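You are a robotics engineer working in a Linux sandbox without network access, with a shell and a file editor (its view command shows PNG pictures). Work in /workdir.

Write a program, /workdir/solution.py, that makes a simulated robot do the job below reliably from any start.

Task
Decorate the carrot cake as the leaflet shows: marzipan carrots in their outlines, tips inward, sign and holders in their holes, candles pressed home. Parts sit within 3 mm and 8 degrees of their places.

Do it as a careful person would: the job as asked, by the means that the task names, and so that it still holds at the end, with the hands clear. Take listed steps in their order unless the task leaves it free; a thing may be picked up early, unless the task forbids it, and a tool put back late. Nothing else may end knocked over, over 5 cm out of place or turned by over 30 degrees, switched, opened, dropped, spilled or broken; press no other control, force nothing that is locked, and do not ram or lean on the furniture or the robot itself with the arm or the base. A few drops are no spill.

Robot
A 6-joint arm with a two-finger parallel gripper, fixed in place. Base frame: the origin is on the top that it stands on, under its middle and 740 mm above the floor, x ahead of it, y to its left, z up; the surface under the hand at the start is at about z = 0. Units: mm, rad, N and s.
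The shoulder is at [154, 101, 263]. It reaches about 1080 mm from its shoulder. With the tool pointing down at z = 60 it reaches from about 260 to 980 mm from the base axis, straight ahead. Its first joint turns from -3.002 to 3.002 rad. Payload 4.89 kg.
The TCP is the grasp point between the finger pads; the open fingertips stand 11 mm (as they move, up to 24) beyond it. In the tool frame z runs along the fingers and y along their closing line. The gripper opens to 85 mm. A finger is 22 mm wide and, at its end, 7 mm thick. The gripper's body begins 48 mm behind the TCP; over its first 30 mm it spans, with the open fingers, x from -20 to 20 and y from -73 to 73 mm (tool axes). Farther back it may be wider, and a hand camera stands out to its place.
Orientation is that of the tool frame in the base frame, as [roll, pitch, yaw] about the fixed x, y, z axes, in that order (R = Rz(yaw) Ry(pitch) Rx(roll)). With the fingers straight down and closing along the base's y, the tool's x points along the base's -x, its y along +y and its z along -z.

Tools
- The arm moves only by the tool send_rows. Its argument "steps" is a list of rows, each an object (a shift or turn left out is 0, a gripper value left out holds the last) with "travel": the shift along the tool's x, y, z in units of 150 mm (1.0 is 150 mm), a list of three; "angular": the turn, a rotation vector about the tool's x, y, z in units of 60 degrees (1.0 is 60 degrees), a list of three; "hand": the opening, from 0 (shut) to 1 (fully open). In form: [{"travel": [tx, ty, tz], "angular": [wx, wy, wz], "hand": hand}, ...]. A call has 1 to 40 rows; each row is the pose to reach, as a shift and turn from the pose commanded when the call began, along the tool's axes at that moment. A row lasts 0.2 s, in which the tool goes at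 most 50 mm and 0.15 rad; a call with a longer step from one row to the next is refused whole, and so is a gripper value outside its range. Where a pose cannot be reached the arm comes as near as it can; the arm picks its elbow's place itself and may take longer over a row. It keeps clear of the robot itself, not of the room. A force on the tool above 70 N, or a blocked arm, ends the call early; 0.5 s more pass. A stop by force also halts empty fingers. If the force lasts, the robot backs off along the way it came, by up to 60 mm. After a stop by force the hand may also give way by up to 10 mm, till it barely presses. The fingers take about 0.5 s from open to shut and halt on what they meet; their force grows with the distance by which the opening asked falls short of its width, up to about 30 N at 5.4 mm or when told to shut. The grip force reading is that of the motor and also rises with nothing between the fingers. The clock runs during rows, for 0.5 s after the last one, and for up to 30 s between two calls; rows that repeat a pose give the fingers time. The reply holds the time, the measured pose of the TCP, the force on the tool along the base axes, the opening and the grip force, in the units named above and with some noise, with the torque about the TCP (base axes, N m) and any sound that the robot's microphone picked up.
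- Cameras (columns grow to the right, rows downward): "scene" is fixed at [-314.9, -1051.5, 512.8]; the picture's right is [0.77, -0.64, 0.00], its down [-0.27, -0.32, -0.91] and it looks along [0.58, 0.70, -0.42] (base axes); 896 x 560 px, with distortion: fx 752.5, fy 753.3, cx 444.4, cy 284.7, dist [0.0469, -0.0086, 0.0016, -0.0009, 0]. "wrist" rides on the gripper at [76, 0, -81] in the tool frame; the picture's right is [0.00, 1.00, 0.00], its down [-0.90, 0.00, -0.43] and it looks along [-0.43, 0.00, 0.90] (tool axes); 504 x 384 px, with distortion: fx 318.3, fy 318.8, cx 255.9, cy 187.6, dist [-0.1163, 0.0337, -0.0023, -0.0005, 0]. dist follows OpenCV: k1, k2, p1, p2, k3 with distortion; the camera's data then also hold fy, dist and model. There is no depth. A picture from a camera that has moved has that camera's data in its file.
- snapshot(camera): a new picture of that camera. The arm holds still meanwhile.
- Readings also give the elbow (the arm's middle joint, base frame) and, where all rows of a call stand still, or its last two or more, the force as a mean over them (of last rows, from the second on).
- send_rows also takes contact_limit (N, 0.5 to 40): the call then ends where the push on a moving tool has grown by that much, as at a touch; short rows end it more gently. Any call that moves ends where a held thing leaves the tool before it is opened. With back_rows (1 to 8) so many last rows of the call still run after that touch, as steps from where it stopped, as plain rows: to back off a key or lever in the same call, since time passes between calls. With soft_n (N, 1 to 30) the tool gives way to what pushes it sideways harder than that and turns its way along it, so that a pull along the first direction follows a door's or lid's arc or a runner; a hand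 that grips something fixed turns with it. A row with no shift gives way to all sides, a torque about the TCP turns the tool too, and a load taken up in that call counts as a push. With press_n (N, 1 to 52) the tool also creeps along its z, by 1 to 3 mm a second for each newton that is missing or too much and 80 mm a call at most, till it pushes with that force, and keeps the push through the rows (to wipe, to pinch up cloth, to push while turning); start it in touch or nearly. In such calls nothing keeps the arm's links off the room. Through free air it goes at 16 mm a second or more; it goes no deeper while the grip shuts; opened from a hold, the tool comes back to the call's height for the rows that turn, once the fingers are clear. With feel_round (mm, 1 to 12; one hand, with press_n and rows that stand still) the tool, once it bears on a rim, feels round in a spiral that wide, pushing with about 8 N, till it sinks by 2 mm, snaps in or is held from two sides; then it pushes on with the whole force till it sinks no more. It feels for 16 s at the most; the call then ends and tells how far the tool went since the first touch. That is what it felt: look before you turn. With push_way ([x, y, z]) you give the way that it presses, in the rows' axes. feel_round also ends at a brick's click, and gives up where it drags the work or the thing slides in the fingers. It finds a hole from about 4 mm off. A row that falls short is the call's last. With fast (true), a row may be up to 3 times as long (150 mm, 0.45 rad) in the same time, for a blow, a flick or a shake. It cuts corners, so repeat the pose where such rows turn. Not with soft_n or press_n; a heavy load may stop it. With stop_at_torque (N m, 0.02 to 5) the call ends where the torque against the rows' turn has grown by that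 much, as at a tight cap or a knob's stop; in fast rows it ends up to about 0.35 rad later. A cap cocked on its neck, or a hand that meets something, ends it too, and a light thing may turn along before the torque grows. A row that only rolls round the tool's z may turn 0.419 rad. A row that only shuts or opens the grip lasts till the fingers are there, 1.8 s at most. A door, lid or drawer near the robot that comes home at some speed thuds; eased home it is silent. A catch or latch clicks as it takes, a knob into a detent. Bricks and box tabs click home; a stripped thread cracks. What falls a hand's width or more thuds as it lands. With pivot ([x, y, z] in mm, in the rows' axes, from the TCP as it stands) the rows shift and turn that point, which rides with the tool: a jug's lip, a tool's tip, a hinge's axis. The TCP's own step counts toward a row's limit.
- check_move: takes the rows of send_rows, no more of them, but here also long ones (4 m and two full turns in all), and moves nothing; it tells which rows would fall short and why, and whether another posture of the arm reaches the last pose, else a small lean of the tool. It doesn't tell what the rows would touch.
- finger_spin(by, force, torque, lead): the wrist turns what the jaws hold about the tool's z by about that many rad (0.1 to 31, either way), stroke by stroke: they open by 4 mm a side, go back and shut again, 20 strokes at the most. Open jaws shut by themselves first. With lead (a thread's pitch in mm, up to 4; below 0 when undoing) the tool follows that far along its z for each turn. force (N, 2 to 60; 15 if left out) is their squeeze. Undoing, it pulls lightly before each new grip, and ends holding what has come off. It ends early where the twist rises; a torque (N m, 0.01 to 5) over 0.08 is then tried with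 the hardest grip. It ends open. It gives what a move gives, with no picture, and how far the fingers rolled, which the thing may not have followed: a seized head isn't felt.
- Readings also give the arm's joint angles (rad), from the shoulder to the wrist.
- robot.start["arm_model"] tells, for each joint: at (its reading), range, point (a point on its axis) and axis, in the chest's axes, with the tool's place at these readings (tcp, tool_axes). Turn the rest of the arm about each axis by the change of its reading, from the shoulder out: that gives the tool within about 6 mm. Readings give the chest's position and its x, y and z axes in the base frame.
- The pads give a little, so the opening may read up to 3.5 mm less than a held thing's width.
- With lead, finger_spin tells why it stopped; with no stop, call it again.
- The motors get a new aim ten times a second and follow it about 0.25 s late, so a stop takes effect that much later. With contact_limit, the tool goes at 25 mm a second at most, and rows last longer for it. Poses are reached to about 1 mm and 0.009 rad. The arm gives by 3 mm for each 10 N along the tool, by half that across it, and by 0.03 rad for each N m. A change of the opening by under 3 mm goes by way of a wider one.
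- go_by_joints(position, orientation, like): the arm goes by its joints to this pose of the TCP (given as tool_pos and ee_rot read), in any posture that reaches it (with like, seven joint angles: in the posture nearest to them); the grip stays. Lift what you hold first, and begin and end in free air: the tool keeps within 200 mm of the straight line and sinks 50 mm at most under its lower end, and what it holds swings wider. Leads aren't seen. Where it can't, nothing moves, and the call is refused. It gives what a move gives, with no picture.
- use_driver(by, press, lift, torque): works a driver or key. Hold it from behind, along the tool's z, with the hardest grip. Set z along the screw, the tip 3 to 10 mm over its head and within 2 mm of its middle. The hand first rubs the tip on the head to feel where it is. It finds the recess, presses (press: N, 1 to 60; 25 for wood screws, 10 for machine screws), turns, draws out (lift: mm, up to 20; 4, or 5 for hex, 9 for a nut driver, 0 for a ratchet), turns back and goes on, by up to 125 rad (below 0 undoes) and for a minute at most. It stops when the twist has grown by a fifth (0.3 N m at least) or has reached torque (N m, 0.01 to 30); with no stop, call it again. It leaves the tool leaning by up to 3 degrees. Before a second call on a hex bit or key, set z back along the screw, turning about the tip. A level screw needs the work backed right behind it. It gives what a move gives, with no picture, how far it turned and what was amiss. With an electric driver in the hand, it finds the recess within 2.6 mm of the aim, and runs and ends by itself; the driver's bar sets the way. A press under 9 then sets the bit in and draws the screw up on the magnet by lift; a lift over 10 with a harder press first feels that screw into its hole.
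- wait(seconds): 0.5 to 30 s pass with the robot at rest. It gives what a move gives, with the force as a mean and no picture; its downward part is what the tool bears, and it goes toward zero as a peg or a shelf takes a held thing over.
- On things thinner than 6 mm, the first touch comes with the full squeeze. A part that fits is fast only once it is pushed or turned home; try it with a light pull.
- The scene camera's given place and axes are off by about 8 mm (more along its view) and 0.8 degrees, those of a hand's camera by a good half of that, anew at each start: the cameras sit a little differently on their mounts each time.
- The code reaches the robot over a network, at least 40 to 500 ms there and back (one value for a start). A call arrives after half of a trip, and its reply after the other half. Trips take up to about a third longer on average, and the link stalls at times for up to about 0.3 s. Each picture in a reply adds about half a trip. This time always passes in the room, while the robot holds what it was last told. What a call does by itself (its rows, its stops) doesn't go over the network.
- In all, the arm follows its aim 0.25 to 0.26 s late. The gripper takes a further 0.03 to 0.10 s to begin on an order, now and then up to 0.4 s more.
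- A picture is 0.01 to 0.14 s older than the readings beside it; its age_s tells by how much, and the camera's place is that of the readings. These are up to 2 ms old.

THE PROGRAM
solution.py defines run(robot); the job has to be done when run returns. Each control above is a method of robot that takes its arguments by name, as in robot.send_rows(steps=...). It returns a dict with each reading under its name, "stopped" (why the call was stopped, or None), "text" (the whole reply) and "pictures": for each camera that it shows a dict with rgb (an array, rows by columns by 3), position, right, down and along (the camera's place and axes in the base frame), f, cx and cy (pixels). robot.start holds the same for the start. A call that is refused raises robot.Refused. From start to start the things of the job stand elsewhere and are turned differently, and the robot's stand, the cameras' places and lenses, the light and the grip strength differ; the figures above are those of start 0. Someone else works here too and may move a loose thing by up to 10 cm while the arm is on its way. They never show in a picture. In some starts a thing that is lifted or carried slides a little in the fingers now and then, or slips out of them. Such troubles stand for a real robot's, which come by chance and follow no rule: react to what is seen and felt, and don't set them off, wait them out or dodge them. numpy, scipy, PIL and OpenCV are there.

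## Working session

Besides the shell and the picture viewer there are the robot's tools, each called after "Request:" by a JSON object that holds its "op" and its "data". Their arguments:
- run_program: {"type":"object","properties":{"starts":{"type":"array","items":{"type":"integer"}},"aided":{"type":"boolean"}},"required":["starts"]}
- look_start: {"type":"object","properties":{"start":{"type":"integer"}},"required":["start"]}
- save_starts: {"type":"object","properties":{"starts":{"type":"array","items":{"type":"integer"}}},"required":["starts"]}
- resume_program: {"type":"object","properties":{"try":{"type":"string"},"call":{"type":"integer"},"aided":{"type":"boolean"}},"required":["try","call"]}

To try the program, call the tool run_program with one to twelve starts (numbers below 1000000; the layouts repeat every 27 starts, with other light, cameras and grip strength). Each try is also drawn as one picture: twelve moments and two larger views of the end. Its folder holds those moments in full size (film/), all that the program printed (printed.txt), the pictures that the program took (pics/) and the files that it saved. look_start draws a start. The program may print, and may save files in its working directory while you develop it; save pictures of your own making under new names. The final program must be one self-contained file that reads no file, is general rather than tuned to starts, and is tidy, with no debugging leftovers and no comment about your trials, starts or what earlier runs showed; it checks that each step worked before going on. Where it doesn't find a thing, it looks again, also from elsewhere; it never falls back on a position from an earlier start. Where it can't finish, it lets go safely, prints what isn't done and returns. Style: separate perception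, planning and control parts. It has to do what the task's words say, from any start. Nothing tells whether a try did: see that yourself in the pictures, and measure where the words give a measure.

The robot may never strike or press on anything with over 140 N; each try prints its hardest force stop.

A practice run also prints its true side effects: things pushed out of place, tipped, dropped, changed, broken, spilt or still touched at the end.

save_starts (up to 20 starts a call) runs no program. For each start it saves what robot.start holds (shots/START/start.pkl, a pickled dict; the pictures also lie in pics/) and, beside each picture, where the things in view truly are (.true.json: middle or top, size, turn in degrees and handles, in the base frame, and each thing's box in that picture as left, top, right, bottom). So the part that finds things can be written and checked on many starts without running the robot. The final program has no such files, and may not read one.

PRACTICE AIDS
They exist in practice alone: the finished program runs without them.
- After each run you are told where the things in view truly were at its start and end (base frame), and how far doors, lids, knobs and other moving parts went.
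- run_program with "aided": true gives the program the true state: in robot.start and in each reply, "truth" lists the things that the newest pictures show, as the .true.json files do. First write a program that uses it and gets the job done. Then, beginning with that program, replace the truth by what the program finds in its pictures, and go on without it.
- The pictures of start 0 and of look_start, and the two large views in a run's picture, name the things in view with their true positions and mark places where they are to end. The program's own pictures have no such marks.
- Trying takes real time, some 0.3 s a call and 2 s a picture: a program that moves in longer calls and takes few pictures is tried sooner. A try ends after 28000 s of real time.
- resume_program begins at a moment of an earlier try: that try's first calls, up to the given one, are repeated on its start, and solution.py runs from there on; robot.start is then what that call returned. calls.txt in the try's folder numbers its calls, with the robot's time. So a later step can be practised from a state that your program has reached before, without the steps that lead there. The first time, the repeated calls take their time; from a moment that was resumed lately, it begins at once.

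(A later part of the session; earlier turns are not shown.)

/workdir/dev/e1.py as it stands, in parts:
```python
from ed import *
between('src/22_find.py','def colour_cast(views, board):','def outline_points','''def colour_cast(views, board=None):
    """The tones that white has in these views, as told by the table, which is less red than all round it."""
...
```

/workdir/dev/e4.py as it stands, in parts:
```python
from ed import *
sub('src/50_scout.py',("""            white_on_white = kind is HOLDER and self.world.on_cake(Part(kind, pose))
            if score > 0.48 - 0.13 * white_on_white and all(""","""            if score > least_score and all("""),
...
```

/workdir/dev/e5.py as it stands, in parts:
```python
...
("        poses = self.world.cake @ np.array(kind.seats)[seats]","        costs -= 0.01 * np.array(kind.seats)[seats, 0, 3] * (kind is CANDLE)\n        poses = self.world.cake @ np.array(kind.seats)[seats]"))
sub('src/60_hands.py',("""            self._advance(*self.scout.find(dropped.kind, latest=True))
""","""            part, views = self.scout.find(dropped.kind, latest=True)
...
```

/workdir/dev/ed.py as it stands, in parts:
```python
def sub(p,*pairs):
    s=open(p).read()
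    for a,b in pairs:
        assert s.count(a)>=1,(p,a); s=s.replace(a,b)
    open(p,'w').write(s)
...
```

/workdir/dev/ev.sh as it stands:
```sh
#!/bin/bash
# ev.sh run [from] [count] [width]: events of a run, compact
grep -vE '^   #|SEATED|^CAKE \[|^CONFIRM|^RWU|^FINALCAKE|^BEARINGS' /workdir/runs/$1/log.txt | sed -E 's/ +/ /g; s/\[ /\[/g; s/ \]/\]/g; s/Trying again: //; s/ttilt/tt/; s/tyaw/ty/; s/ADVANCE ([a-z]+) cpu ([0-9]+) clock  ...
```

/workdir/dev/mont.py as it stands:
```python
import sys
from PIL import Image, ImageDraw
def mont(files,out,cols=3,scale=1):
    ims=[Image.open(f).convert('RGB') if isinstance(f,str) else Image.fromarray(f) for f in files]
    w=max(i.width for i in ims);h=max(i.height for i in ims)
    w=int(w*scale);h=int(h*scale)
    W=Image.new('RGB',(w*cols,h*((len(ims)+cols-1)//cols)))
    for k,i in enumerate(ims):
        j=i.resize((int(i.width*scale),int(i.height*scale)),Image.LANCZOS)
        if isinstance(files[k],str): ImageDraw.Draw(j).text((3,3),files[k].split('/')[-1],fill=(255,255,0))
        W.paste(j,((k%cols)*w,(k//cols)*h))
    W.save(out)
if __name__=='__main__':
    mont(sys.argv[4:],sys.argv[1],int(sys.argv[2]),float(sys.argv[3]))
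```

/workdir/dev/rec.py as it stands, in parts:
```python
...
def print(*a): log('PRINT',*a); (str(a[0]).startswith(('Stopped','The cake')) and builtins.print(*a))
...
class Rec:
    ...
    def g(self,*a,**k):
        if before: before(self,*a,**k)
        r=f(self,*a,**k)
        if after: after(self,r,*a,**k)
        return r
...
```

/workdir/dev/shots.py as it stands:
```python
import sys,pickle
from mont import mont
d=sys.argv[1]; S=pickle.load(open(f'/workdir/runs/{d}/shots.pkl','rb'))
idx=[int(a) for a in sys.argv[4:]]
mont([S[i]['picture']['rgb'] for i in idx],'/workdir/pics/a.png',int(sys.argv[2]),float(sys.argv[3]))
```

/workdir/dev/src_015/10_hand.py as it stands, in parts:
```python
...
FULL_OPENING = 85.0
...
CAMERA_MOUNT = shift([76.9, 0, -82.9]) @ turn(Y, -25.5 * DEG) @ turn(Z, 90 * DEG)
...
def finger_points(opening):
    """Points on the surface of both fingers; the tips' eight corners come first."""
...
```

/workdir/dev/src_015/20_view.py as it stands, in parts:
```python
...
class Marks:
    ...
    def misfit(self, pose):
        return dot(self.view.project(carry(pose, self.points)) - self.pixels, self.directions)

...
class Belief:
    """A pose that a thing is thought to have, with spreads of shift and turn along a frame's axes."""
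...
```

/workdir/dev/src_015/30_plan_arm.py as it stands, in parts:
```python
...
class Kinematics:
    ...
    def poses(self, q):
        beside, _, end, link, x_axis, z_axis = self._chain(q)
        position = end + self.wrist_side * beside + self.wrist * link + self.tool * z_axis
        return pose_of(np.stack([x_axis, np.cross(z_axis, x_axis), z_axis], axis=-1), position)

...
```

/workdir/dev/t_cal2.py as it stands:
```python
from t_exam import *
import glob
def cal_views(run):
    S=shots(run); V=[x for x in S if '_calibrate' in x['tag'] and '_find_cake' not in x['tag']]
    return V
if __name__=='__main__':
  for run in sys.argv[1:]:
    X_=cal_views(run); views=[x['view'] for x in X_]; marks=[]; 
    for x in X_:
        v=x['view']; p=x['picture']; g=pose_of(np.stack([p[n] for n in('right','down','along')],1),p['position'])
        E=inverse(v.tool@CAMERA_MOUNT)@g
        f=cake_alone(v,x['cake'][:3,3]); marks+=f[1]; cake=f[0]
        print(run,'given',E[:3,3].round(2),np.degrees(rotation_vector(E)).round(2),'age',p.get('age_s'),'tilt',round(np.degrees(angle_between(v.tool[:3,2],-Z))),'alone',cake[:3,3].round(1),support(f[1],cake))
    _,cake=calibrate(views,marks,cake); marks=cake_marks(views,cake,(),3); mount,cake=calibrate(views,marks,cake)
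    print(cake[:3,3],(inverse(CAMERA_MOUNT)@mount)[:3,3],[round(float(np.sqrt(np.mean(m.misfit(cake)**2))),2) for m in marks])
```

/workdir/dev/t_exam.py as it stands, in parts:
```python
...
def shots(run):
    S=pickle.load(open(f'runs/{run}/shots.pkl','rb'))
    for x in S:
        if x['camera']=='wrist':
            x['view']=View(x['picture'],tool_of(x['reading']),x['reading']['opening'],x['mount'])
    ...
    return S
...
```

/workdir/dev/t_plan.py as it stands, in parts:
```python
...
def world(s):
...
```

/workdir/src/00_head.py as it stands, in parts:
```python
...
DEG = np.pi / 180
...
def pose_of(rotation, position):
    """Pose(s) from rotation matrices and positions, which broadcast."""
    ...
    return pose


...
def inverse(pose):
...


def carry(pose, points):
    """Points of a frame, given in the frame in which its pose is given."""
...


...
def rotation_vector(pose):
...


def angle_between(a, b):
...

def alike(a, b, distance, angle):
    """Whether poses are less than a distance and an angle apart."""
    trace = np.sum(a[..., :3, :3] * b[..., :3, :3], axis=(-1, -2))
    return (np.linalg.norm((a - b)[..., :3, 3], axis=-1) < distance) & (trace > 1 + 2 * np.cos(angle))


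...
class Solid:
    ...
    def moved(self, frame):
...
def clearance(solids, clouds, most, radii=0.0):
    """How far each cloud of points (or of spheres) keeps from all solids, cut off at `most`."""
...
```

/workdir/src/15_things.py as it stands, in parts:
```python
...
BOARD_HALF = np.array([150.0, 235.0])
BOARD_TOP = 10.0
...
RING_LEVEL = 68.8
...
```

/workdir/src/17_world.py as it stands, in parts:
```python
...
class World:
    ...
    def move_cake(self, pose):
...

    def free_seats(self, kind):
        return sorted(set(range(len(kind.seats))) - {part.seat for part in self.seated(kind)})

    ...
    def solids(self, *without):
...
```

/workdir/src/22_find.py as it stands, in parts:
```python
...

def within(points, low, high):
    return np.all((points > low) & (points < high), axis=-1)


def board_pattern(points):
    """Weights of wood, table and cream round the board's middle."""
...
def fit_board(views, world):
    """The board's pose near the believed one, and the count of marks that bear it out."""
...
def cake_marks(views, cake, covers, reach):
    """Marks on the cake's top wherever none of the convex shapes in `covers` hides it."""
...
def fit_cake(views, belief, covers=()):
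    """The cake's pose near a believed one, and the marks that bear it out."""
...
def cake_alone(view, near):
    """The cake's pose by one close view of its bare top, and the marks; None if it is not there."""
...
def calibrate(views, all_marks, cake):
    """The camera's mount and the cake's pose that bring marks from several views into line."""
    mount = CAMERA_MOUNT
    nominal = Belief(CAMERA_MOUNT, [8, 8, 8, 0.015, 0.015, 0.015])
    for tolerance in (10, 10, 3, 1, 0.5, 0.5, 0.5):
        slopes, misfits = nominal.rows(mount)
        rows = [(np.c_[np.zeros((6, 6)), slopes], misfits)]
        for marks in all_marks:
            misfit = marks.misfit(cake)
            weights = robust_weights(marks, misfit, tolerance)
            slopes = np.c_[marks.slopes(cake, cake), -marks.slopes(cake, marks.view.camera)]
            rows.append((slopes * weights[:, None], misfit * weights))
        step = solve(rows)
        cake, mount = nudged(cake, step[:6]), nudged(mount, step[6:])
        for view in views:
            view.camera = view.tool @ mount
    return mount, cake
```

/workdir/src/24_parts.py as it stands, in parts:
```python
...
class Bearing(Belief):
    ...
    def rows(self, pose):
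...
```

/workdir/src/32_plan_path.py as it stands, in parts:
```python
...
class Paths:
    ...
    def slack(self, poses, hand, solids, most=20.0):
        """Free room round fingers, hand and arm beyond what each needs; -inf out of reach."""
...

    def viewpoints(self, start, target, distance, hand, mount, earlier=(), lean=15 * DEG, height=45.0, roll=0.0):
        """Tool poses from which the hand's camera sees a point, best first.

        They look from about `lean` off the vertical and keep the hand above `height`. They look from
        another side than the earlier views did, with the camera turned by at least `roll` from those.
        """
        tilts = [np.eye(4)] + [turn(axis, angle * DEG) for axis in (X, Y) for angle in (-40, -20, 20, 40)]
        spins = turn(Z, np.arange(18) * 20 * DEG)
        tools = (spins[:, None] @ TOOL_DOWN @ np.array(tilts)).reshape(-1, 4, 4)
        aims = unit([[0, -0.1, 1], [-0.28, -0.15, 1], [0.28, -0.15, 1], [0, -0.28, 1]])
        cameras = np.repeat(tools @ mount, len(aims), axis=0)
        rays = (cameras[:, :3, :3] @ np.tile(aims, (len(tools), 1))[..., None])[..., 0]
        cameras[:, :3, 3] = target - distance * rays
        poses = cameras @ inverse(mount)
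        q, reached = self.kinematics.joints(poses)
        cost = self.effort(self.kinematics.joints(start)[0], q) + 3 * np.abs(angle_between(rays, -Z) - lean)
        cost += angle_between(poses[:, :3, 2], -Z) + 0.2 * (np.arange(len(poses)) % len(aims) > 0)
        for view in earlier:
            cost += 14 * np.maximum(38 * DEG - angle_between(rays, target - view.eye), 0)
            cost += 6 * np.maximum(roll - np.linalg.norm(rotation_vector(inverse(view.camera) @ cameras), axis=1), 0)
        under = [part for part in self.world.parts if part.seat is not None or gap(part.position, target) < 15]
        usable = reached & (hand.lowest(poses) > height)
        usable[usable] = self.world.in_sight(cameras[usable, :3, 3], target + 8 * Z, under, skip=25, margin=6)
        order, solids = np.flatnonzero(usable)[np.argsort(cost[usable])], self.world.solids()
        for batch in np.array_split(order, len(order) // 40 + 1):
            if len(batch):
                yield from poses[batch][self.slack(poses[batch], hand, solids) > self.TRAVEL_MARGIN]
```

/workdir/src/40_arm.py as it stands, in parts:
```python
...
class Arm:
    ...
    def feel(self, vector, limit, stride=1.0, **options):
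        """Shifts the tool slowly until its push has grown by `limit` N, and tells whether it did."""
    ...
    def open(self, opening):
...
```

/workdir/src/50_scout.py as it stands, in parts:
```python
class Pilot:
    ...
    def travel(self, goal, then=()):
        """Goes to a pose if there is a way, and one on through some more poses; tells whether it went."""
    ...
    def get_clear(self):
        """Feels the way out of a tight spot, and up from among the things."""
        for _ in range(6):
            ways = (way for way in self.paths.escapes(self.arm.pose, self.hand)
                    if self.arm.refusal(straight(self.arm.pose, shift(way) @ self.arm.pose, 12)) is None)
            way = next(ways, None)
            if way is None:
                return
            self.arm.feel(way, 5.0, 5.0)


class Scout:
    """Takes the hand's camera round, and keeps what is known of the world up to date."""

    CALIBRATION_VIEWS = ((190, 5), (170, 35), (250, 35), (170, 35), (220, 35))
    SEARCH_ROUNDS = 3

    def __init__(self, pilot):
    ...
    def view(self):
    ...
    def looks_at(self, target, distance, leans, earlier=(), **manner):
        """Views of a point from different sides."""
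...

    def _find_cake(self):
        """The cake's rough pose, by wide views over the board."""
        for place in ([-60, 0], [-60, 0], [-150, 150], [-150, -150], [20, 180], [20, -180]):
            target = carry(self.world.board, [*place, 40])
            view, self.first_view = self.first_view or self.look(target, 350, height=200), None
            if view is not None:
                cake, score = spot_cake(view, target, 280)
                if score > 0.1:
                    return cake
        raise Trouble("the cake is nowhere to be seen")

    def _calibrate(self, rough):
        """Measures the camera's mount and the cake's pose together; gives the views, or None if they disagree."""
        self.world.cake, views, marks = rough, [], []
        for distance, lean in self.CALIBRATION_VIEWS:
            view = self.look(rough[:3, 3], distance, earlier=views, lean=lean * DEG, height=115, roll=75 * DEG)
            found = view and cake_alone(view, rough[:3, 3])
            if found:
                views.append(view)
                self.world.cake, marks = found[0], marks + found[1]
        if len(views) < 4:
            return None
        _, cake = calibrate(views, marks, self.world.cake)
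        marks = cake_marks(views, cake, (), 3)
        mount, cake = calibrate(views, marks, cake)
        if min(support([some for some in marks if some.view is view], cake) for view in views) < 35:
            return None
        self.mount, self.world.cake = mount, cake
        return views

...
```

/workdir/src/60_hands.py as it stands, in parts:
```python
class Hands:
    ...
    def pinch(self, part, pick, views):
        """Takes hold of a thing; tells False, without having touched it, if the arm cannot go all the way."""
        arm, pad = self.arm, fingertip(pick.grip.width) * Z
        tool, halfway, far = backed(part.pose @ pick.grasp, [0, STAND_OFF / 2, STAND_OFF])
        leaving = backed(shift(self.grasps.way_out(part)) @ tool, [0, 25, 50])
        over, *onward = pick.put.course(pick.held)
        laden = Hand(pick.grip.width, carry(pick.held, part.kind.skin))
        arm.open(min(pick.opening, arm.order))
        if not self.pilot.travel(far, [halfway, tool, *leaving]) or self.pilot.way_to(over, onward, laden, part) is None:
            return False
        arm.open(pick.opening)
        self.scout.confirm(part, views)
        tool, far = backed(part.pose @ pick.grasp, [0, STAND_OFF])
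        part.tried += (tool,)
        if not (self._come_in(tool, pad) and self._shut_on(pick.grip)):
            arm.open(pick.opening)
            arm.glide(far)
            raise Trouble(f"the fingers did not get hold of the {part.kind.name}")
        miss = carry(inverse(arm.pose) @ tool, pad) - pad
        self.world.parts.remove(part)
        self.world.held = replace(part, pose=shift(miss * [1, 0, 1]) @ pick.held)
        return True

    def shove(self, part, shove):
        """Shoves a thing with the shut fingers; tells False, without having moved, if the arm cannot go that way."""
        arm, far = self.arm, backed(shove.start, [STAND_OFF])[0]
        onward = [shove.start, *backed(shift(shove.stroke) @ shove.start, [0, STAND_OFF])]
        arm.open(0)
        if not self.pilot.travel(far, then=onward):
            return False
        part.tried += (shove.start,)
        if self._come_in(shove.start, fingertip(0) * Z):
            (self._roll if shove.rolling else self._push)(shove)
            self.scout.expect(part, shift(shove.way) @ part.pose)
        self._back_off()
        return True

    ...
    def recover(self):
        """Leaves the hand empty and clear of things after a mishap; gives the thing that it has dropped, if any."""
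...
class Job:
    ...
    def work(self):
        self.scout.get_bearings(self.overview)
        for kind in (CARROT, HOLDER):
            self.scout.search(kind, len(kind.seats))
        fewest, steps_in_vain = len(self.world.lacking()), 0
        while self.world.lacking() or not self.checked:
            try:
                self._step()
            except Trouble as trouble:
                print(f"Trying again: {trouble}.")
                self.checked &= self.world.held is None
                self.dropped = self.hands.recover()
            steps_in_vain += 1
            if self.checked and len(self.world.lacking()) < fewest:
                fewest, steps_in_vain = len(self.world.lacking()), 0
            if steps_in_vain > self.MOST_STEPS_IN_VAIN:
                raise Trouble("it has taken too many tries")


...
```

```bash
cd /workdir; grep -n -m1 -B22 -A10 "held thing left" runs/033_start45/log.txt | cut -c1-200; ls runs/ | grep -E "start(18|45)$"; for r in $(ls runs/ | grep -E "start(18)$"); do echo $r; dev/ev.sh $r 1 14 260 | grep -E "\[4[0-9][0-9]" | cut -c1-260 | head -5; done
```

```text
38-   #54 snap 16 wrist search
39-   #56 t=163.5 rows 11  [418.0, -457.7, 229.5] [-180.    0.  -40.] F [-0.1, 0.0, 0.5] o 85.0 0.1  
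40-   #57 snap 17 wrist search
41-   #59 t=177.2 rows 10  [82.9, -497.3, 221.5] [-180.    0.  -80.] F [-0.1, -0.1, -0.8] o 85.0 0.0  
42-   #60 snap 18 wrist search
43-   #62 t=183.0 rows 13  [437.7, -238.9, 227.6] [180.   0. -40.] F [-0.2, -0.5, 0.4] o 85.0 0.0  
44-   #63 snap 19 wrist search
45-FIND 
46-   #65 t=190.9 rows 10  [425.3, -232.6, 107.9] [180.   0.  20.] F [0.0, 0.2, -0.1] o 85.0 0.0  
47-   #66 snap 20 wrist examine
48-   #68 t=195.8 rows 18  [446.6, -235.6, 131.1] [-180.   -0.  134.] F [0.0, -0.5, 1.4] o 85.0 0.1  
49-   #69 t=197.7 rows 6  [452.6, -235.8, 108.1] [180.   0. 160.] F [-0.3, -0.4, 0.1] o 85.0 0.1  
50-   #70 snap 21 wrist examine
51-   #72 t=203.8 rows 15  [433.8, -211.4, 110.8] [-180.   40.  100.] F [0.0, -0.1, -0.8] o 85.0 0.0  
52-   #73 snap 22 wrist examine
53-   #75 t=209.4 rows 21  [424.6, -262.3, 171.5] [179.  13.  -8.] F [0.5, 0.2, -0.1] o 85.0 0.0  
54-   #76 t=211.8 rows 9  [409.8, -260.4, 95.7] [180.  20. -40.] F [0.1, -0.2, 0.8] o 85.0 0.0  
55-   #77 snap 23 wrist examine
56-RWU 4  flat 0.73 rolled 0.62 roll 0 err [ 0.2 -0.6 -0.5] ttilt 0 tyaw 92.0
57-EXAMINE carrot [ 440.  -228.6   16.5] tilt 0  yaw 92 err [ 0.2 -0.6 -0.5] ttilt 0 tyaw 92.0
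58-ADVANCE carrot cpu 122 clock 211.8
59-   #78 t=219.1 rows 1  [411.1, -261.8, 96.6] [180.  20. -41.] F [2.9, -3.1, 3.1] o 26.2 25.0  ['mean force: [1.66, -1.33, 0.96]']
60:   #80 t=220.9 rows 19  [410.2, -260.5, 139.1] [180.  20. -40.] F [-0.3, -0.4, 0.4] o 0.0 20.3 STOP stopped in row 4: the held thing left the tool; the commanded pose is now the measured one ['stop
61-PRINT Trying again: a move ended early: stopped in row 4: the held thing left the tool; the commanded pose is now the measured one.
62-   #82 t=223.6 rows 9 {'contact_limit': 5.0} [390.1, -280.7, 158.7] [180.  20. -40.] F [-0.7, 0.3, -0.1] o 0.0 20.2  
63-FIND 
64-   #84 t=226.6 rows 9  [175.2, -263.3, 108.0] [180.   0. -80.] F [0.5, 0.7, -0.2] o 0.0 20.1  
65-   #85 t=228.1 rows 1  [175.3, -263.7, 108.0] [180.   0. -80.] F [0.1, 0.1, 0.1] o 84.9 0.0  ['mean force: [0.14, 0.02, 0.25]']
66-   #86 snap 24 wrist examine
67-   #88 t=233.0 rows 18  [170.0, -283.6, 131.1] [-180.   -0.   33.] F [0.6, -0.1, -0.8] o 84.9 0.2  
68-   #89 t=234.9 rows 6  [167.7, -287.9, 107.1] [-180.    0.   60.] F [0.5, 0.7, -0.4] o 84.9 0.1  
69-   #90 snap 25 wrist examine
70-   #92 t=243.5 rows 17  [187.5, -280.6, 112.6] [-180.   40.  -20.] F [-0.8, -1.2, -0.6] o 84.9 0.1  
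011_start18
015_start18
017_start18
033_start45
011_start18
015_start18
 | EX carrot [440.2 -228. 18.5] tilt 13 yaw 93 err [0.4 -0. 1.4] tt 0 ty 92.0
PRINT the fingers did not get hold of the carrot. | EX carrot [439.8 -227.8 16.5] tilt 0 yaw 92 err [0. 0.2 -0.5] tt 0 ty 92.0
017_start18
 | c98 | EX carrot [440. -228.5 16.5] tilt 0 yaw 92 err [0.1 -0.5 -0.5] tt 0 ty 92.0 | SHOVE True [0. 70. 0.] 0 | c104 | EX carrot [176.5 -277.6 16.5] GONE | EX carrot [154.9 -224.1 8.3] tilt 58 yaw 89 err [0.8 -0.1 0.9] tt 68 ty 89.0 | SHOVE True [-45. 0. 0.]
PRINT the fingers did not get hold of the carrot. | c157 | EX carrot [437.5 -160.8 8.3] tilt 15 yaw 95 err [-0.1 -0.7 -1.4] tt 18 ty 93.0 | TOOK carrot grip 0 o32>15.5 17v pad(2,3)  | HOVER 1 d0 0 pt0 | LOW True  | c162 | EX holder [345.1 -288.6 18.] tilt 90 y
PRINT the fingers did not get hold of the carrot. | c212 | EX carrot [313.3 -470.3 83.6] tilt 0 yaw -89 err [0.2 0.7 -1.4] tt 0 ty -90.0 | TOOK carrot grip 0 o25>15.9 0 pad(0,4)  | HOVER 2 d0 0 pt0 | LOW True  | c227 | EX holder [453.3 -641.2 18.] tilt 90 yaw 
```

```bash
cd /workdir; cat src/30_plan_arm.py; sed -n 1,95p src/32_plan_path.py
```

```text
# ======================================================================================
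# Planning
# ======================================================================================


class Kinematics:
    """Closed-form kinematics of the arm in its elbow-up posture."""

    def __init__(self, start):
        model = start["arm_model"]
        joints = [0, 1, 3, 4, 5, 6]
        point, axis = np.array(model["point"])[joints], np.array(model["axis"])[joints]
        self.low, self.high = np.array(model["range"])[joints].T + [[0.06], [-0.06]]
        self.low[4], self.high[4] = 35 * DEG, 142 * DEG
        self.root = point[0] + start["chest position"]
        self.upper_side, self.fore_side, self.wrist_side = (point[[1, 2, 4]] - point[0]) @ axis[1]
        self.upper = np.linalg.norm(np.cross(point[2] - point[1], axis[1]))
        self.fore = gap(point[3], point[2])
        self.wrist = abs((point[5] - point[4]) @ axis[4])
        self.tool = (np.array(model["tcp"]) - point[4]) @ axis[5]

    @staticmethod
    def _heading(angle):
        """The level unit vectors along and beside the arm's plane."""
        cos, sin, zero = np.cos(angle), np.sin(angle), np.zeros_like(angle)
        return np.stack([cos, sin, zero], axis=-1), np.stack([-sin, cos, zero], axis=-1)

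    def joints(self, poses):
        """Joint angles for tool poses, and whether each is in reach."""
        x_axis, z_axis = poses[..., :3, 0], poses[..., :3, 2]
        wrist = poses[..., :3, 3] - self.tool * z_axis - self.root
        side = self.wrist_side / np.maximum(np.hypot(wrist[..., 0], wrist[..., 1]), 1e-6)
        q0 = np.arctan2(wrist[..., 1], wrist[..., 0]) - np.arcsin(np.minimum(side, 1))
        ahead, beside = self._heading(q0)
        q4 = angle_between(z_axis, beside)
        link = unit(np.cross(z_axis, beside))
        end = wrist - self.wrist * link
        out, up = dot(end, ahead), end[..., 2]
        bend = (out ** 2 + up ** 2 - self.upper ** 2 - self.fore ** 2) / (2 * self.upper * self.fore)
        q2 = np.arccos(np.clip(bend, -1, 1))
        q1 = np.arctan2(out, up) - np.arctan2(self.fore * np.sin(q2), self.upper + self.fore * np.cos(q2))
        q3 = q1 + q2 - np.arctan2(-link[..., 2], dot(link, ahead))
        q5 = np.arctan2(dot(x_axis, np.cross(link, z_axis)), -dot(x_axis, link))
        q = np.stack([q0, q1, q2, q3, q4, q5], axis=-1)
        return q, (side < 0.9) & (bend < 0.97) & np.all((q > self.low) & (q < self.high), axis=-1)

    def _chain(self, q):
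        ahead, beside = self._heading(q[..., 0])
        _, q1, q2, q3, q4, q5 = np.moveaxis(q[..., None], -2, 0)
        elbow = self.root + self.upper * (np.sin(q1) * ahead + np.cos(q1) * Z)
        end = elbow + self.fore * (np.sin(q1 + q2) * ahead + np.cos(q1 + q2) * Z)
        link = np.cos(q1 + q2 - q3) * ahead - np.sin(q1 + q2 - q3) * Z
        z_axis = np.sin(q4) * np.cross(beside, link) + np.cos(q4) * beside
        x_axis = np.sin(q5) * np.cross(link, z_axis) - np.cos(q5) * link
        return beside, elbow, end, link, x_axis, z_axis

    def poses(self, q):
        beside, _, end, link, x_axis, z_axis = self._chain(q)
        position = end + self.wrist_side * beside + self.wrist * link + self.tool * z_axis
        return pose_of(np.stack([x_axis, np.cross(z_axis, x_axis), z_axis], axis=-1), position)

    def spheres(self, q):
        """Centres and radii of spheres that cover the links from the upper arm to the wrist."""
        beside, elbow, end, link, _, z_axis = self._chain(q)
        upper, fore, wrist = (side * beside for side in (self.upper_side, self.fore_side, self.wrist_side))
        centre = end + wrist + self.wrist * link
        limbs = [((self.root + elbow) / 2 + upper, elbow + upper, 58, 4),
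                 (elbow + fore, end + fore, 42, 14),
                 (end + fore - 22 * beside, end + wrist, 44, 5),
                 (end + wrist - 22 * link, centre, 44, 4),
                 (centre - 22 * z_axis, centre + 50 * z_axis, 44, 3)]
        centres = np.concatenate([np.linspace(a, b, count, axis=-2) for a, b, _, count in limbs], axis=-2)
        return centres, np.concatenate([np.full(count, radius) for _, _, radius, count in limbs])



class Trouble(Exception):
    """A step did not go as planned."""


class Missing(Exception):
    """A thing that the job needs cannot be found."""


@dataclass
class Hand:
    """The hand's opening and, in the tool's frame, points on what it holds."""

    opening: float
    load: np.ndarray = field(default_factory=lambda: np.zeros((0, 3)))

    @property
    def points(self):
        return np.concatenate([finger_points(round(self.opening)), self.load])

    @property
    def spheres(self):
        return hand_spheres(round(self.opening))

    def lowest(self, poses, spare=0.0):
        """The height of the lowest point, with some room to spare round all but the fingers."""
        spheres = carry(poses, self.spheres[:, :3])[..., 2] - self.spheres[:, 3] - spare
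        return np.minimum(carry(poses, self.points)[..., 2].min(axis=-1), spheres.min(axis=-1))


class Paths:
    """Plans motions of the arm that keep clear of everything in the world."""

    ROW_SHIFT, ROW_TURN = 42.0, 0.12
    TRAVEL_MARGIN = 14.0
    JOINT_EFFORT = np.array([1.5, 1.5, 1.5, 0.8, 0.8, 0.6])
    HOME = np.array([-90, -10, 122, 112, 90, -90]) * DEG

    def __init__(self, kinematics, world):
        self.kinematics, self.world = kinematics, world
        self.random, self.refused = np.random.default_rng(0), []

    def shun(self, pose):
        """Takes note that the robot finds a pose out of reach."""
        self.refused.append(self.kinematics.joints(pose)[0])

    def from_refused(self, q):
        """How well joint angles keep clear of all those that the robot has refused, in about mm."""
        apart = np.abs(q[..., None, :5] - np.reshape(self.refused, (-1, 6))[:, :5]).max(axis=-1)
        return 4 * (apart.min(axis=-1, initial=np.pi) / DEG - 2.5)

    def slack(self, poses, hand, solids, most=20.0):
        """Free room round fingers, hand and arm beyond what each needs; -inf out of reach."""
        q, reached = self.kinematics.joints(poses)
        centres, radii = self.kinematics.spheres(q)
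        bodies = [(carry(poses, hand.points), 0.0, 0.0, 4.0),
                  (carry(poses, hand.spheres[:, :3]), hand.spheres[:, 3], 3.0, 6.0),
                  (centres, radii, 8.0, 8.0)]
        room = np.where(reached, np.minimum(self.from_refused(q), most), -np.inf)
        for points, radius, from_things, from_stand in bodies:
            for group, need in ((solids, from_things), (ROBOT_STAND, from_stand)):
                room = np.minimum(room, clearance(group, points, most + need, radius) - need)
        return room

    def effort(self, start, q):
        return np.linalg.norm((q - start) * self.JOINT_EFFORT, axis=-1)

    def _rows(self, waypoints, fineness=1):
        """Tool poses along straight lines in joint space."""
        rows = []
        for a, b in zip(waypoints, waypoints[1:]):
            poses = self.kinematics.poses(np.linspace(a, b, 9))
            steps = inverse(poses[:-1]) @ poses[1:]
            count = 8 * max(np.linalg.norm(steps[:, :3, 3], axis=1).max() / self.ROW_SHIFT,
                            np.linalg.norm(rotation_vector(steps), axis=1).max() / self.ROW_TURN)
            rows.append(np.linspace(a, b, fineness * int(np.ceil(count)) + 1)[1:])
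        return self.kinematics.poses(np.concatenate(rows))

    def _raised(self, pose, hand, solids, height):
        """Joint angles as far above a pose as is free, up to where the hand clears `height`."""
        rise = np.linspace(0, max(height - hand.lowest(pose), 0), 9)
        poses = shift(rise[:, None] * Z) @ pose
        room = self.slack(poses, hand, solids)
        q = self.kinematics.joints(poses)[0]
        free = (room > min(room[0], self.TRAVEL_MARGIN) - 0.5) & (np.abs(q[:, 5] - q[0, 5]) < 1)
        return q[max(np.cumprod(free).sum() - 1, 0)]

    def route(self, start, goal, hand, without=None):
        """Rows from one tool pose to another, over the loose things unless the way is short; or None."""
        solids, ends = self.world.solids(without), np.stack([start, goal])
        first, last = self.kinematics.joints(ends)[0]
        low = min(hand.lowest(ends).min(), CLUTTER_HEIGHT) - 12
        heights = [0] * (gap(start[:3, 3], goal[:3, 3]) < 160) + [CLUTTER_HEIGHT + 15, 180, 250]
        raised = np.array([[self._raised(end, hand, solids, height) for end in ends] for height in heights])
```

```bash
cd /workdir; ./py dev/shots.py 033_start45 3 1 20 22 23 $(grep snap runs/033_start45/log.txt | tail -4 | head -3 | awk '{print $3}')
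```

```text
(no output)
```

View /workdir/pics/a.png

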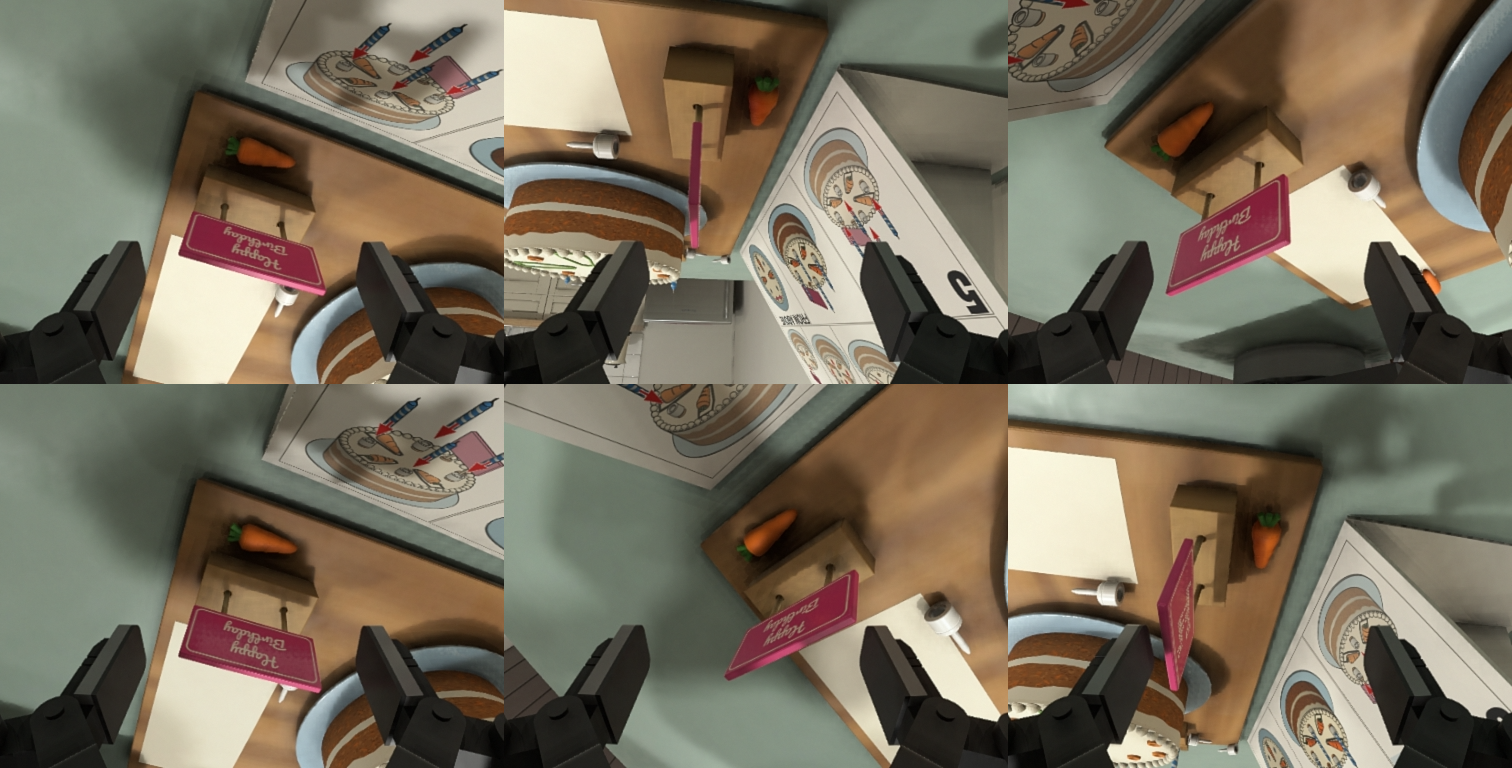

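```bash
cd /workdir
./py - <<'E'
from ed import *
sub('src/32_plan_path.py',
("""    def effort(self, start, q):""",
"""    def can_flex(self, poses, *openings):
        \"\"\"Whether the fingers have room to go from one opening to another.\"\"\"
        swept = np.concatenate([finger_points(round(opening)) for opening in np.linspace(*openings, 6)])
        return clearance(self.world.solids(), carry(poses, swept), 6) > 5

    def effort(self, start, q):"""),
("height=45.0, roll=0.0):","height=45.0, varied=False):"),
("""        They look from about `lean` off the vertical and keep the hand above `height`. They look from
        another side than the earlier views did, with the camera turned by at least `roll` from those.
""","""        They look from about `lean` off the vertical and keep the hand above `height`. They look from
        another side than the earlier views did; `varied` ones also turn and tilt the hand otherwise.
"""),
("""            cost += 6 * np.maximum(roll - np.linalg.norm(rotation_vector(inverse(view.camera) @ cameras), axis=1), 0)
""","""            if varied:
                cost += 6 * np.maximum(75 * DEG - np.linalg.norm(rotation_vector(inverse(view.tool) @ poses), axis=1), 0)
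                cost += 10 * np.maximum(27 * DEG - angle_between(view.tool[2, :3], poses[:, 2, :3]), 0)
"""),
("""        for batch in np.array_split(order, len(order) // 40 + 1):
            if len(batch):
                yield from poses[batch][self.slack(poses[batch], hand, solids) > self.TRAVEL_MARGIN]
""","""        for batch in filter(len, np.array_split(poses[order], len(order) // 40 + 1)):
            yield from batch[(self.slack(batch, hand, solids) > self.TRAVEL_MARGIN) & self.can_flex(batch, 0, FULL_OPENING)]
"""))
sub('src/50_scout.py',
("height=115, roll=75 * DEG)","height=115, varied=True)"),
("""            self.arm.feel(way, 5.0, 5.0)
""","""            self.arm.feel(way, 5.0, 5.0)

    def narrow(self, opening):
        \"\"\"Brings the empty fingers to an opening or less, away from anything that they could catch.\"\"\"
        if opening < self.arm.order:
            if not self.paths.can_flex(self.arm.pose, self.arm.opening, opening):
                self.get_clear()
            self.arm.open(opening)
"""),
("""    def _find_cake(self):""","""    def track_board(self):
        \"\"\"Measures the board's pose anew, and takes note if it has moved.\"\"\"
        views = self.looks_at(carry(self.world.board, [-40, 0, 40]), 350, (10, 25), height=200)
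        board, count = fit_board(views, self.world)
        if count > 50 and not alike(board, self.world.board, 2, 0.5 * DEG):
            self.world.move_board(board)

    def _find_cake(self):"""))
sub('src/17_world.py',
("""    def free_seats(self, kind):""","""    def move_board(self, pose):
        \"\"\"Takes note that the board has moved, and with it all that is on it.\"\"\"
        move = pose @ inverse(self.board)
        riders = [part for part in self.parts if part.seat is None
                  and within(carry(inverse(self.board), part.position)[:2], -BOARD_HALF, BOARD_HALF)]
        for part in riders:
            part.pose = move @ part.pose
        self.move_cake(move @ self.cake)
        self.board = pose

    def free_seats(self, kind):"""))
sub('src/22_find.py',
("""def within(points, low, high):
    return np.all((points > low) & (points < high), axis=-1)


""",""),
("""    nominal = Belief(CAMERA_MOUNT, [8, 8, 8, 0.015, 0.015, 0.015])
""","""    nominal = Belief(CAMERA_MOUNT, [8, 8, 8, 0.015, 0.015, 0.015])
"""),
("""        rows = [(np.c_[np.zeros((6, 6)), slopes], misfits)]
""","""        rows = [(np.c_[np.zeros((6, 6)), slopes], misfits)]
        too_high = cake[2, 3] - BOARD_TOP - RING_LEVEL
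        if angle_between(cake[:3, 2], Z) < 1.5 * DEG and abs(too_high) < 6:    # it stands flat on the board
            rows.append((np.r_[cake[2, :3], np.zeros(9)][None] / 0.2, [too_high / 0.2]))
"""))
sub('src/00_head.py',
("""def alike(a, b""","""def within(points, low, high):
    return np.all((points > low) & (points < high), axis=-1)


def alike(a, b"""))
sub('src/60_hands.py',
("arm.open(min(pick.opening, arm.order))","self.pilot.narrow(pick.opening)"),
("""        arm.open(0)
        if not self.pilot.travel(far, then=onward)""","""        self.pilot.narrow(0)
        if not self.pilot.travel(far, then=onward)"""),
("""                self.dropped = self.hands.recover()
""","""                self.dropped = self.hands.recover()
                with suppress(Trouble):
                    self.scout.track_board()
"""))
E
./py dev/t_cal2.py 033_start49 033_start44 033_start48 030_start8 032_start12 031_start10 | grep -v given; cat dev/t_plan.py | head -30; ls dev
```

```text
[ 482.39 -111.61   79.09] [-3.19  1.89 -9.88] [1.14, 0.88, 0.23, 0.34, 0.35, 0.13, 0.24, 0.24, 0.25, 0.41]
[ 207.15 -404.77   78.58] [-6.12  0.08 -1.05] [0.44, 0.35, 0.34, 0.33, 0.17, 0.11, 0.24, 0.13, 0.27, 0.1]
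[ 428.52 -251.78   78.85] [ 0.39 -5.28  0.37] [0.32, 0.22, 0.15, 0.22, 0.2, 0.18, 0.28, 0.16, 0.12, 0.18]
[ 484.86 -190.95   78.47] [ 0.4  -0.42  1.22] [0.41, 0.41, 0.29, 0.14, 0.22, 0.12, 0.23, 0.19, 0.27, 0.1]
[ 529.84 -134.5    75.96] [-2.35  1.06 -0.87] [0.11, 0.14, 0.19, 0.15, 0.19, 0.14, 0.14, 0.15, 0.18, 0.3]
[ 136.21 -344.12   76.53] [ 3.75 -1.81  4.98] [0.39, 0.29, 0.28, 0.15, 0.17, 0.1, 0.25, 0.11, 0.1, 0.17]
from t_shape import *
W=pickle.load(open('dev/worlds.pkl','rb')); KK={k.name:k for k in LEAFLET_ORDER}
def world(s):
    w=World(tboard(s),C[s][1]); w.parts=[Part(KK[n],frame_along(p[:3,2],p[:3,3]) if KK[n].round else p) for n,p in W[s]]
    w.parts+=[Part(SIGN,w.board@shift([*SIGN_STAND,68]))]+[Part(CANDLE,w.board@shift([x,CANDLE_RACK_Y,41])) for x in RACK_HOLES_X]
    return w,Grasps(Places(Paths(Kinematics(TR.start(s)),w)))
def lean(T): return '%d'%np.degrees(angle_between(T[:3,2],-Z))
def first(g):
    t=time.process_time(); p=next(iter(g),None); return p,time.process_time()-t
def show(part,pick):
    g=pick.grip; c=carry(pick.held,g.frame[:3,3]); sk=np.degrees(np.linalg.norm(rotation_vector(pick.grasp@pick.held)))
    return f"g{part.kind.grips.index(g)} o{pick.opening:.0f} l{lean(part.pose@pick.grasp)}>{lean(pick.put.pose@inverse(pick.held))} pad({c[0]:.0f},{fingertip(g.width)-c[2]:.0f}) sk{sk:.0f} d{pick.put.drop:.0f} aw{part.kind.awkward(pick.put.pose[2,:3]):.1f}"
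if __name__=='__main__':
  for s in map(int,sys.argv[1:]):
    w,G=world(s); print('==',s)
    for part in list(w.parts):
        if part.kind not in(CARROT,HOLDER): continue
        p,t=first(G.for_seats(part,FIRM)); line=f"{part.kind.name[0]} {part.position.round()} t{np.degrees(angle_between(part.pose[:3,2],Z)):.0f}"
        if p:
            if t>3: print(line,'seat',show(part,p),'%.1fs'%t)
            continue
        line+=' noseat %.1fs'%t+f' well={G.lies_well(part)}'
        p,t=first(G.for_benches(part,FIRM))
        if p: print(line,'bench',show(part,p),'%.1fs'%t); continue
        line+=' nobench %.1fs'%t
        t=time.process_time(); S=G.shoves(part); t=time.process_time()-t
        print(line,'shoves',len(S),S and (S[0].way.round(),lean(S[0].start)),'%.1fs'%t,flush=True)
ba0.py
ba1.py
base0.py
base1.py
build.py
cal.pkl
carrot_fits.pkl
carrots.pkl
casts.pkl
check.py
crops.py
drop.py
e1.py
e2.py
e3.py
e4.py
e5.py
e6.py
e7.py
e8.py
ed.py
ev.sh
ex1.py
ex2.py
ex3.py
ex4.py
ex5.py
ex6.py
fit_rolls.py
fit_rolls2.py
fit_shape.py
held.pkl
ih.py
lay.py
lib.py
mk_carrots.py
mk_held.py
mk_rolls.py
mont.py
probe.py
probe2.py
rec.py
rect0.py
rolls.pkl
rwu.py
shots.py
solution_012.py
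src_015
stop_holder.py
stop_sign.py
survey.py
t.py
t34.py
t_26.py
t_41.py
t_board.py
t_c2.py
t_c3.py
t_cal.py
t_cal2.py
t_cast.py
t_dbg.py
t_dbg2.py
t_det.py
t_ex2.py
t_exam.py
t_fp.py
t_h2.py
t_h3.py
t_held.py
t_hold.py
t_lie.py
t_lie2.py
t_lie3.py
t_map.py
t_plan.py
t_pr2.py
t_prof.py
t_roll0.py
t_roll1.py
t_roll2.py
t_roll3.py
t_roll4.py
t_roll5.py
t_s1.py
t_seat.py
t_shade.py
t_shade2.py
t_shape.py
t_start.py
t_start2.py
t_surv.py
t_why.py
truth.py
worlds.pkl
```

```bash
cd /workdir; cat > dev/t_cal3.py <<'E'
from t_cal2 import *
np.set_printoptions(precision=2,suppress=True,linewidth=200)
for run in sys.argv[1:]:
    S=shots(run); X_=cal_views(run)
    for x in [y for y in S if y['camera']=='wrist'][:22]:
        v=x['view']; p=x['picture']; g=pose_of(np.stack([p[n] for n in('right','down','along')],1),p['position'])
        c=v.tool@CAMERA_MOUNT; print(x['tag'][:12],'given-base',(g-c)[:3,3],np.degrees(rotation_vector(g@inverse(c))),[ (t['centre'],t['yaw']) for t in x['truth'] if t['name']=='carrot cake'], np.degrees(x['reading']['joint angles']).round())
    print(p['f'],p.get('fy'),p['cx'],p['cy'],p['dist'])
    for drop in range(5):
        views=[x['view'] for i,x in enumerate(X_) if i!=drop]; marks=[]
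        for v in views:
            v.camera=v.tool@CAMERA_MOUNT; f=cake_alone(v,X_[-1]['cake'][:3,3]); marks+=f[1]; cake=f[0]
        _,cake=calibrate(views,marks,cake); marks=cake_marks(views,cake,(),3); mount,cake=calibrate(views,marks,cake)
        v=X_[drop]['view']; v.camera=v.tool@mount; c2,m=fit_cake([v],Belief(cake,[5,5,5,.1,.1,.1]))
        print(drop,cake[:3,3],np.degrees(rotation_vector(cake)),(inverse(CAMERA_MOUNT)@mount)[:3,3],np.degrees(rotation_vector(inverse(CAMERA_MOUNT)@mount)),np.array([np.sqrt(np.mean(m.misfit(cake)**2)) for m in marks]),'left out',(c2-cake)[:3,3],np.degrees(rotation_vector(c2@inverse(cake))))
E
./py dev/t_cal3.py 033_start49 | cut -c1-230
```

```text
_find_board given-base [-0.72 -1.04  0.  ] [-0.02 -0.01 -0.02] [([482.0, -112.0, 46.0], -45.0)] [-41. -10.   0. 121. 111.  90. -21.]
_calibrate given-base [ 0.1  -1.16 -0.25] [-0.   -0.11 -0.03] [([482.0, -112.0, 46.0], -45.0)] [-31.   9.   0. 122. 131.  90. -11.]
_calibrate given-base [-0.92 -1.34 -0.11] [0.03 0.06 0.01] [([482.0, -112.0, 46.0], -45.0)] [-21.  10.   0. 131. 145. 109.  79.]
_calibrate given-base [-0.77 -0.46  0.3 ] [0.04 0.03 0.03] [([482.0, -112.0, 46.0], -45.0)] [-25.  17.   0. 102. 101.  98. 157.]
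_calibrate given-base [-0.67 -0.82  0.1 ] [-0.02  0.06 -0.05] [([482.0, -112.0, 46.0], -45.0)] [ -46.    5.    0.  133.  132.   70. -107.]
_calibrate given-base [-0.62 -1.34 -0.11] [-0.04  0.02 -0.04] [([482.0, -112.0, 46.0], -45.0)] [ -39.   13.    0.  111.  106.   83. -160.]
search given-base [-0.6  -1.09  0.09] [ 0.    0.07 -0.03] [([482.0, -112.0, 46.0], -45.0)] [ -30.  -40.    0.  147.  106.   90. -110.]
search given-base [-0.99 -0.88  0.32] [-0.07 -0.09 -0.08] [([482.0, -112.0, 46.0], -45.0)] [ -41.   17.    0.  103.  120.   90. -141.]
search given-base [-0.68 -0.8  -0.21] [ 0.05  0.01 -0.01] [([482.0, -112.0, 46.0], -45.0)] [-40.  -2.   0. 125. 108. 103. -38.]
search given-base [-0.9 -1.2 -0.1] [ 0.02 -0.1  -0.  ] [([482.0, -112.0, 46.0], -45.0)] [-34.  12.   0. 108. 121.  90. -34.]
search given-base [-0.45 -1.4   0.03] [0.01 0.03 0.02] [([482.0, -112.0, 46.0], -45.0)] [-32. -17.   0. 139. 122.  90. -32.]
search given-base [-0.7  -0.8  -0.21] [-0.04 -0.   -0.06] [([482.0, -112.0, 46.0], -45.0)] [-45.   1.   0. 124. 125.  90. -85.]
search given-base [-1.06 -0.89  0.1 ] [-0.05 -0.07 -0.08] [([482.0, -112.0, 46.0], -45.0)] [ -47.   19.    0.  111.  147.  100. -149.]
examine given-base [-0.74 -1.2   0.2 ] [ 0.03 -0.01 -0.04] [([482.0, -112.0, 46.0], -45.0)] [ -61.    1.    0.  154.  155.   90. -141.]
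examine given-base [-0.8  -1.27  0.15] [ 0.05 -0.02 -0.03] [([482.0, -112.0, 46.0], -45.0)] [-51.   6.   0. 151. 157.  90. -32.]
examine given-base [-0.66 -1.09  0.1 ] [ 0.05 -0.04  0.01] [([482.0, -112.0, 46.0], -45.0)] [-46.  13.   0. 148. 159. 110.  95.]
examine given-base [-0.71 -0.8  -0.21] [0.01 0.09 0.08] [([482.0, -112.0, 46.0], -45.0)] [-55.  15.   0. 138. 141. 106. 126.]
examine given-base [-0.79 -1.3   0.11] [-0.02 -0.05 -0.08] [([482.0, -112.0, 46.0], -45.0)] [-58.  -4.   0. 151. 129.  99.  64.]
examine given-base [-0.55 -1.01  0.24] [ 0.01  0.01 -0.04] [([482.0, -112.0, 46.0], -45.0)] [-65.  -8.   0. 153. 127.  82. -67.]
examine given-base [-0.8  -0.86  0.2 ] [-0.05 -0.02 -0.12] [([482.0, -112.0, 46.0], -45.0)] [ -76.    6.    0.  149.  117.   75. -161.]
examine given-base [-0.79 -0.85 -0.02] [ 0.03  0.02 -0.02] [([482.0, -112.0, 46.0], -45.0)] [-14.   4.   0. 158. 149. 128. 111.]
examine given-base [-0.74 -1.12  0.11] [ 0.09  0.   -0.06] [([482.0, -112.0, 46.0], -45.0)] [-19.   4.   0. 149. 152.  90.  81.]
318.3 318.8 255.9 187.6 [-0.12  0.03 -0.   -0.    0.  ]
0 [ 482.56 -111.55   58.87] [-0.05 -0.09 44.31] [ -3.2  -12.35   4.16] [-0.03  0.03  0.3 ] [0.11 0.2  0.28 0.11 0.2  0.12 0.11 0.18] left out [-7.75  2.23  0.84] [-0.21  0.13  0.08]
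1 [ 482.29 -110.77   78.92] [-0.06  0.11 42.62] [ 0.25  2.88 -9.5 ] [ 0.08 -1.02  1.65] [0.37 0.15 0.29 0.26 0.26 0.24 0.2  0.17] left out [ 0.66 -1.63  0.09] [-0.02 -0.36 -0.02]
2 [ 482.32 -111.66   79.11] [-0.07 -0.09 44.4 ] [-4.15  2.38 -9.91] [0.05 0.34 0.36] [1.12 0.96 0.25 0.27 0.16 0.28 0.12 0.24] left out [ 0.16 -0.41 -0.57] [-0.3   0.15  0.02]
3 [ 482.32 -111.63   79.17] [-0.32  0.01 43.92] [-3.64  1.58 -9.96] [-0.22  0.12  0.75] [0.92 0.73 0.24 0.29 0.27 0.17 0.41 0.49] left out [ 0.17  0.08 -0.06] [0.84 0.16 0.17]
4 [ 482.33 -111.7    79.14] [-0.16  0.02 44.05] [-3.33  1.58 -9.88] [-0.23  0.05  0.57] [0.94 0.71 0.21 0.3  0.18 0.16 0.4  0.41] left out [ 0.    0.66 -0.06] [0.32 0.28 0.09]
```

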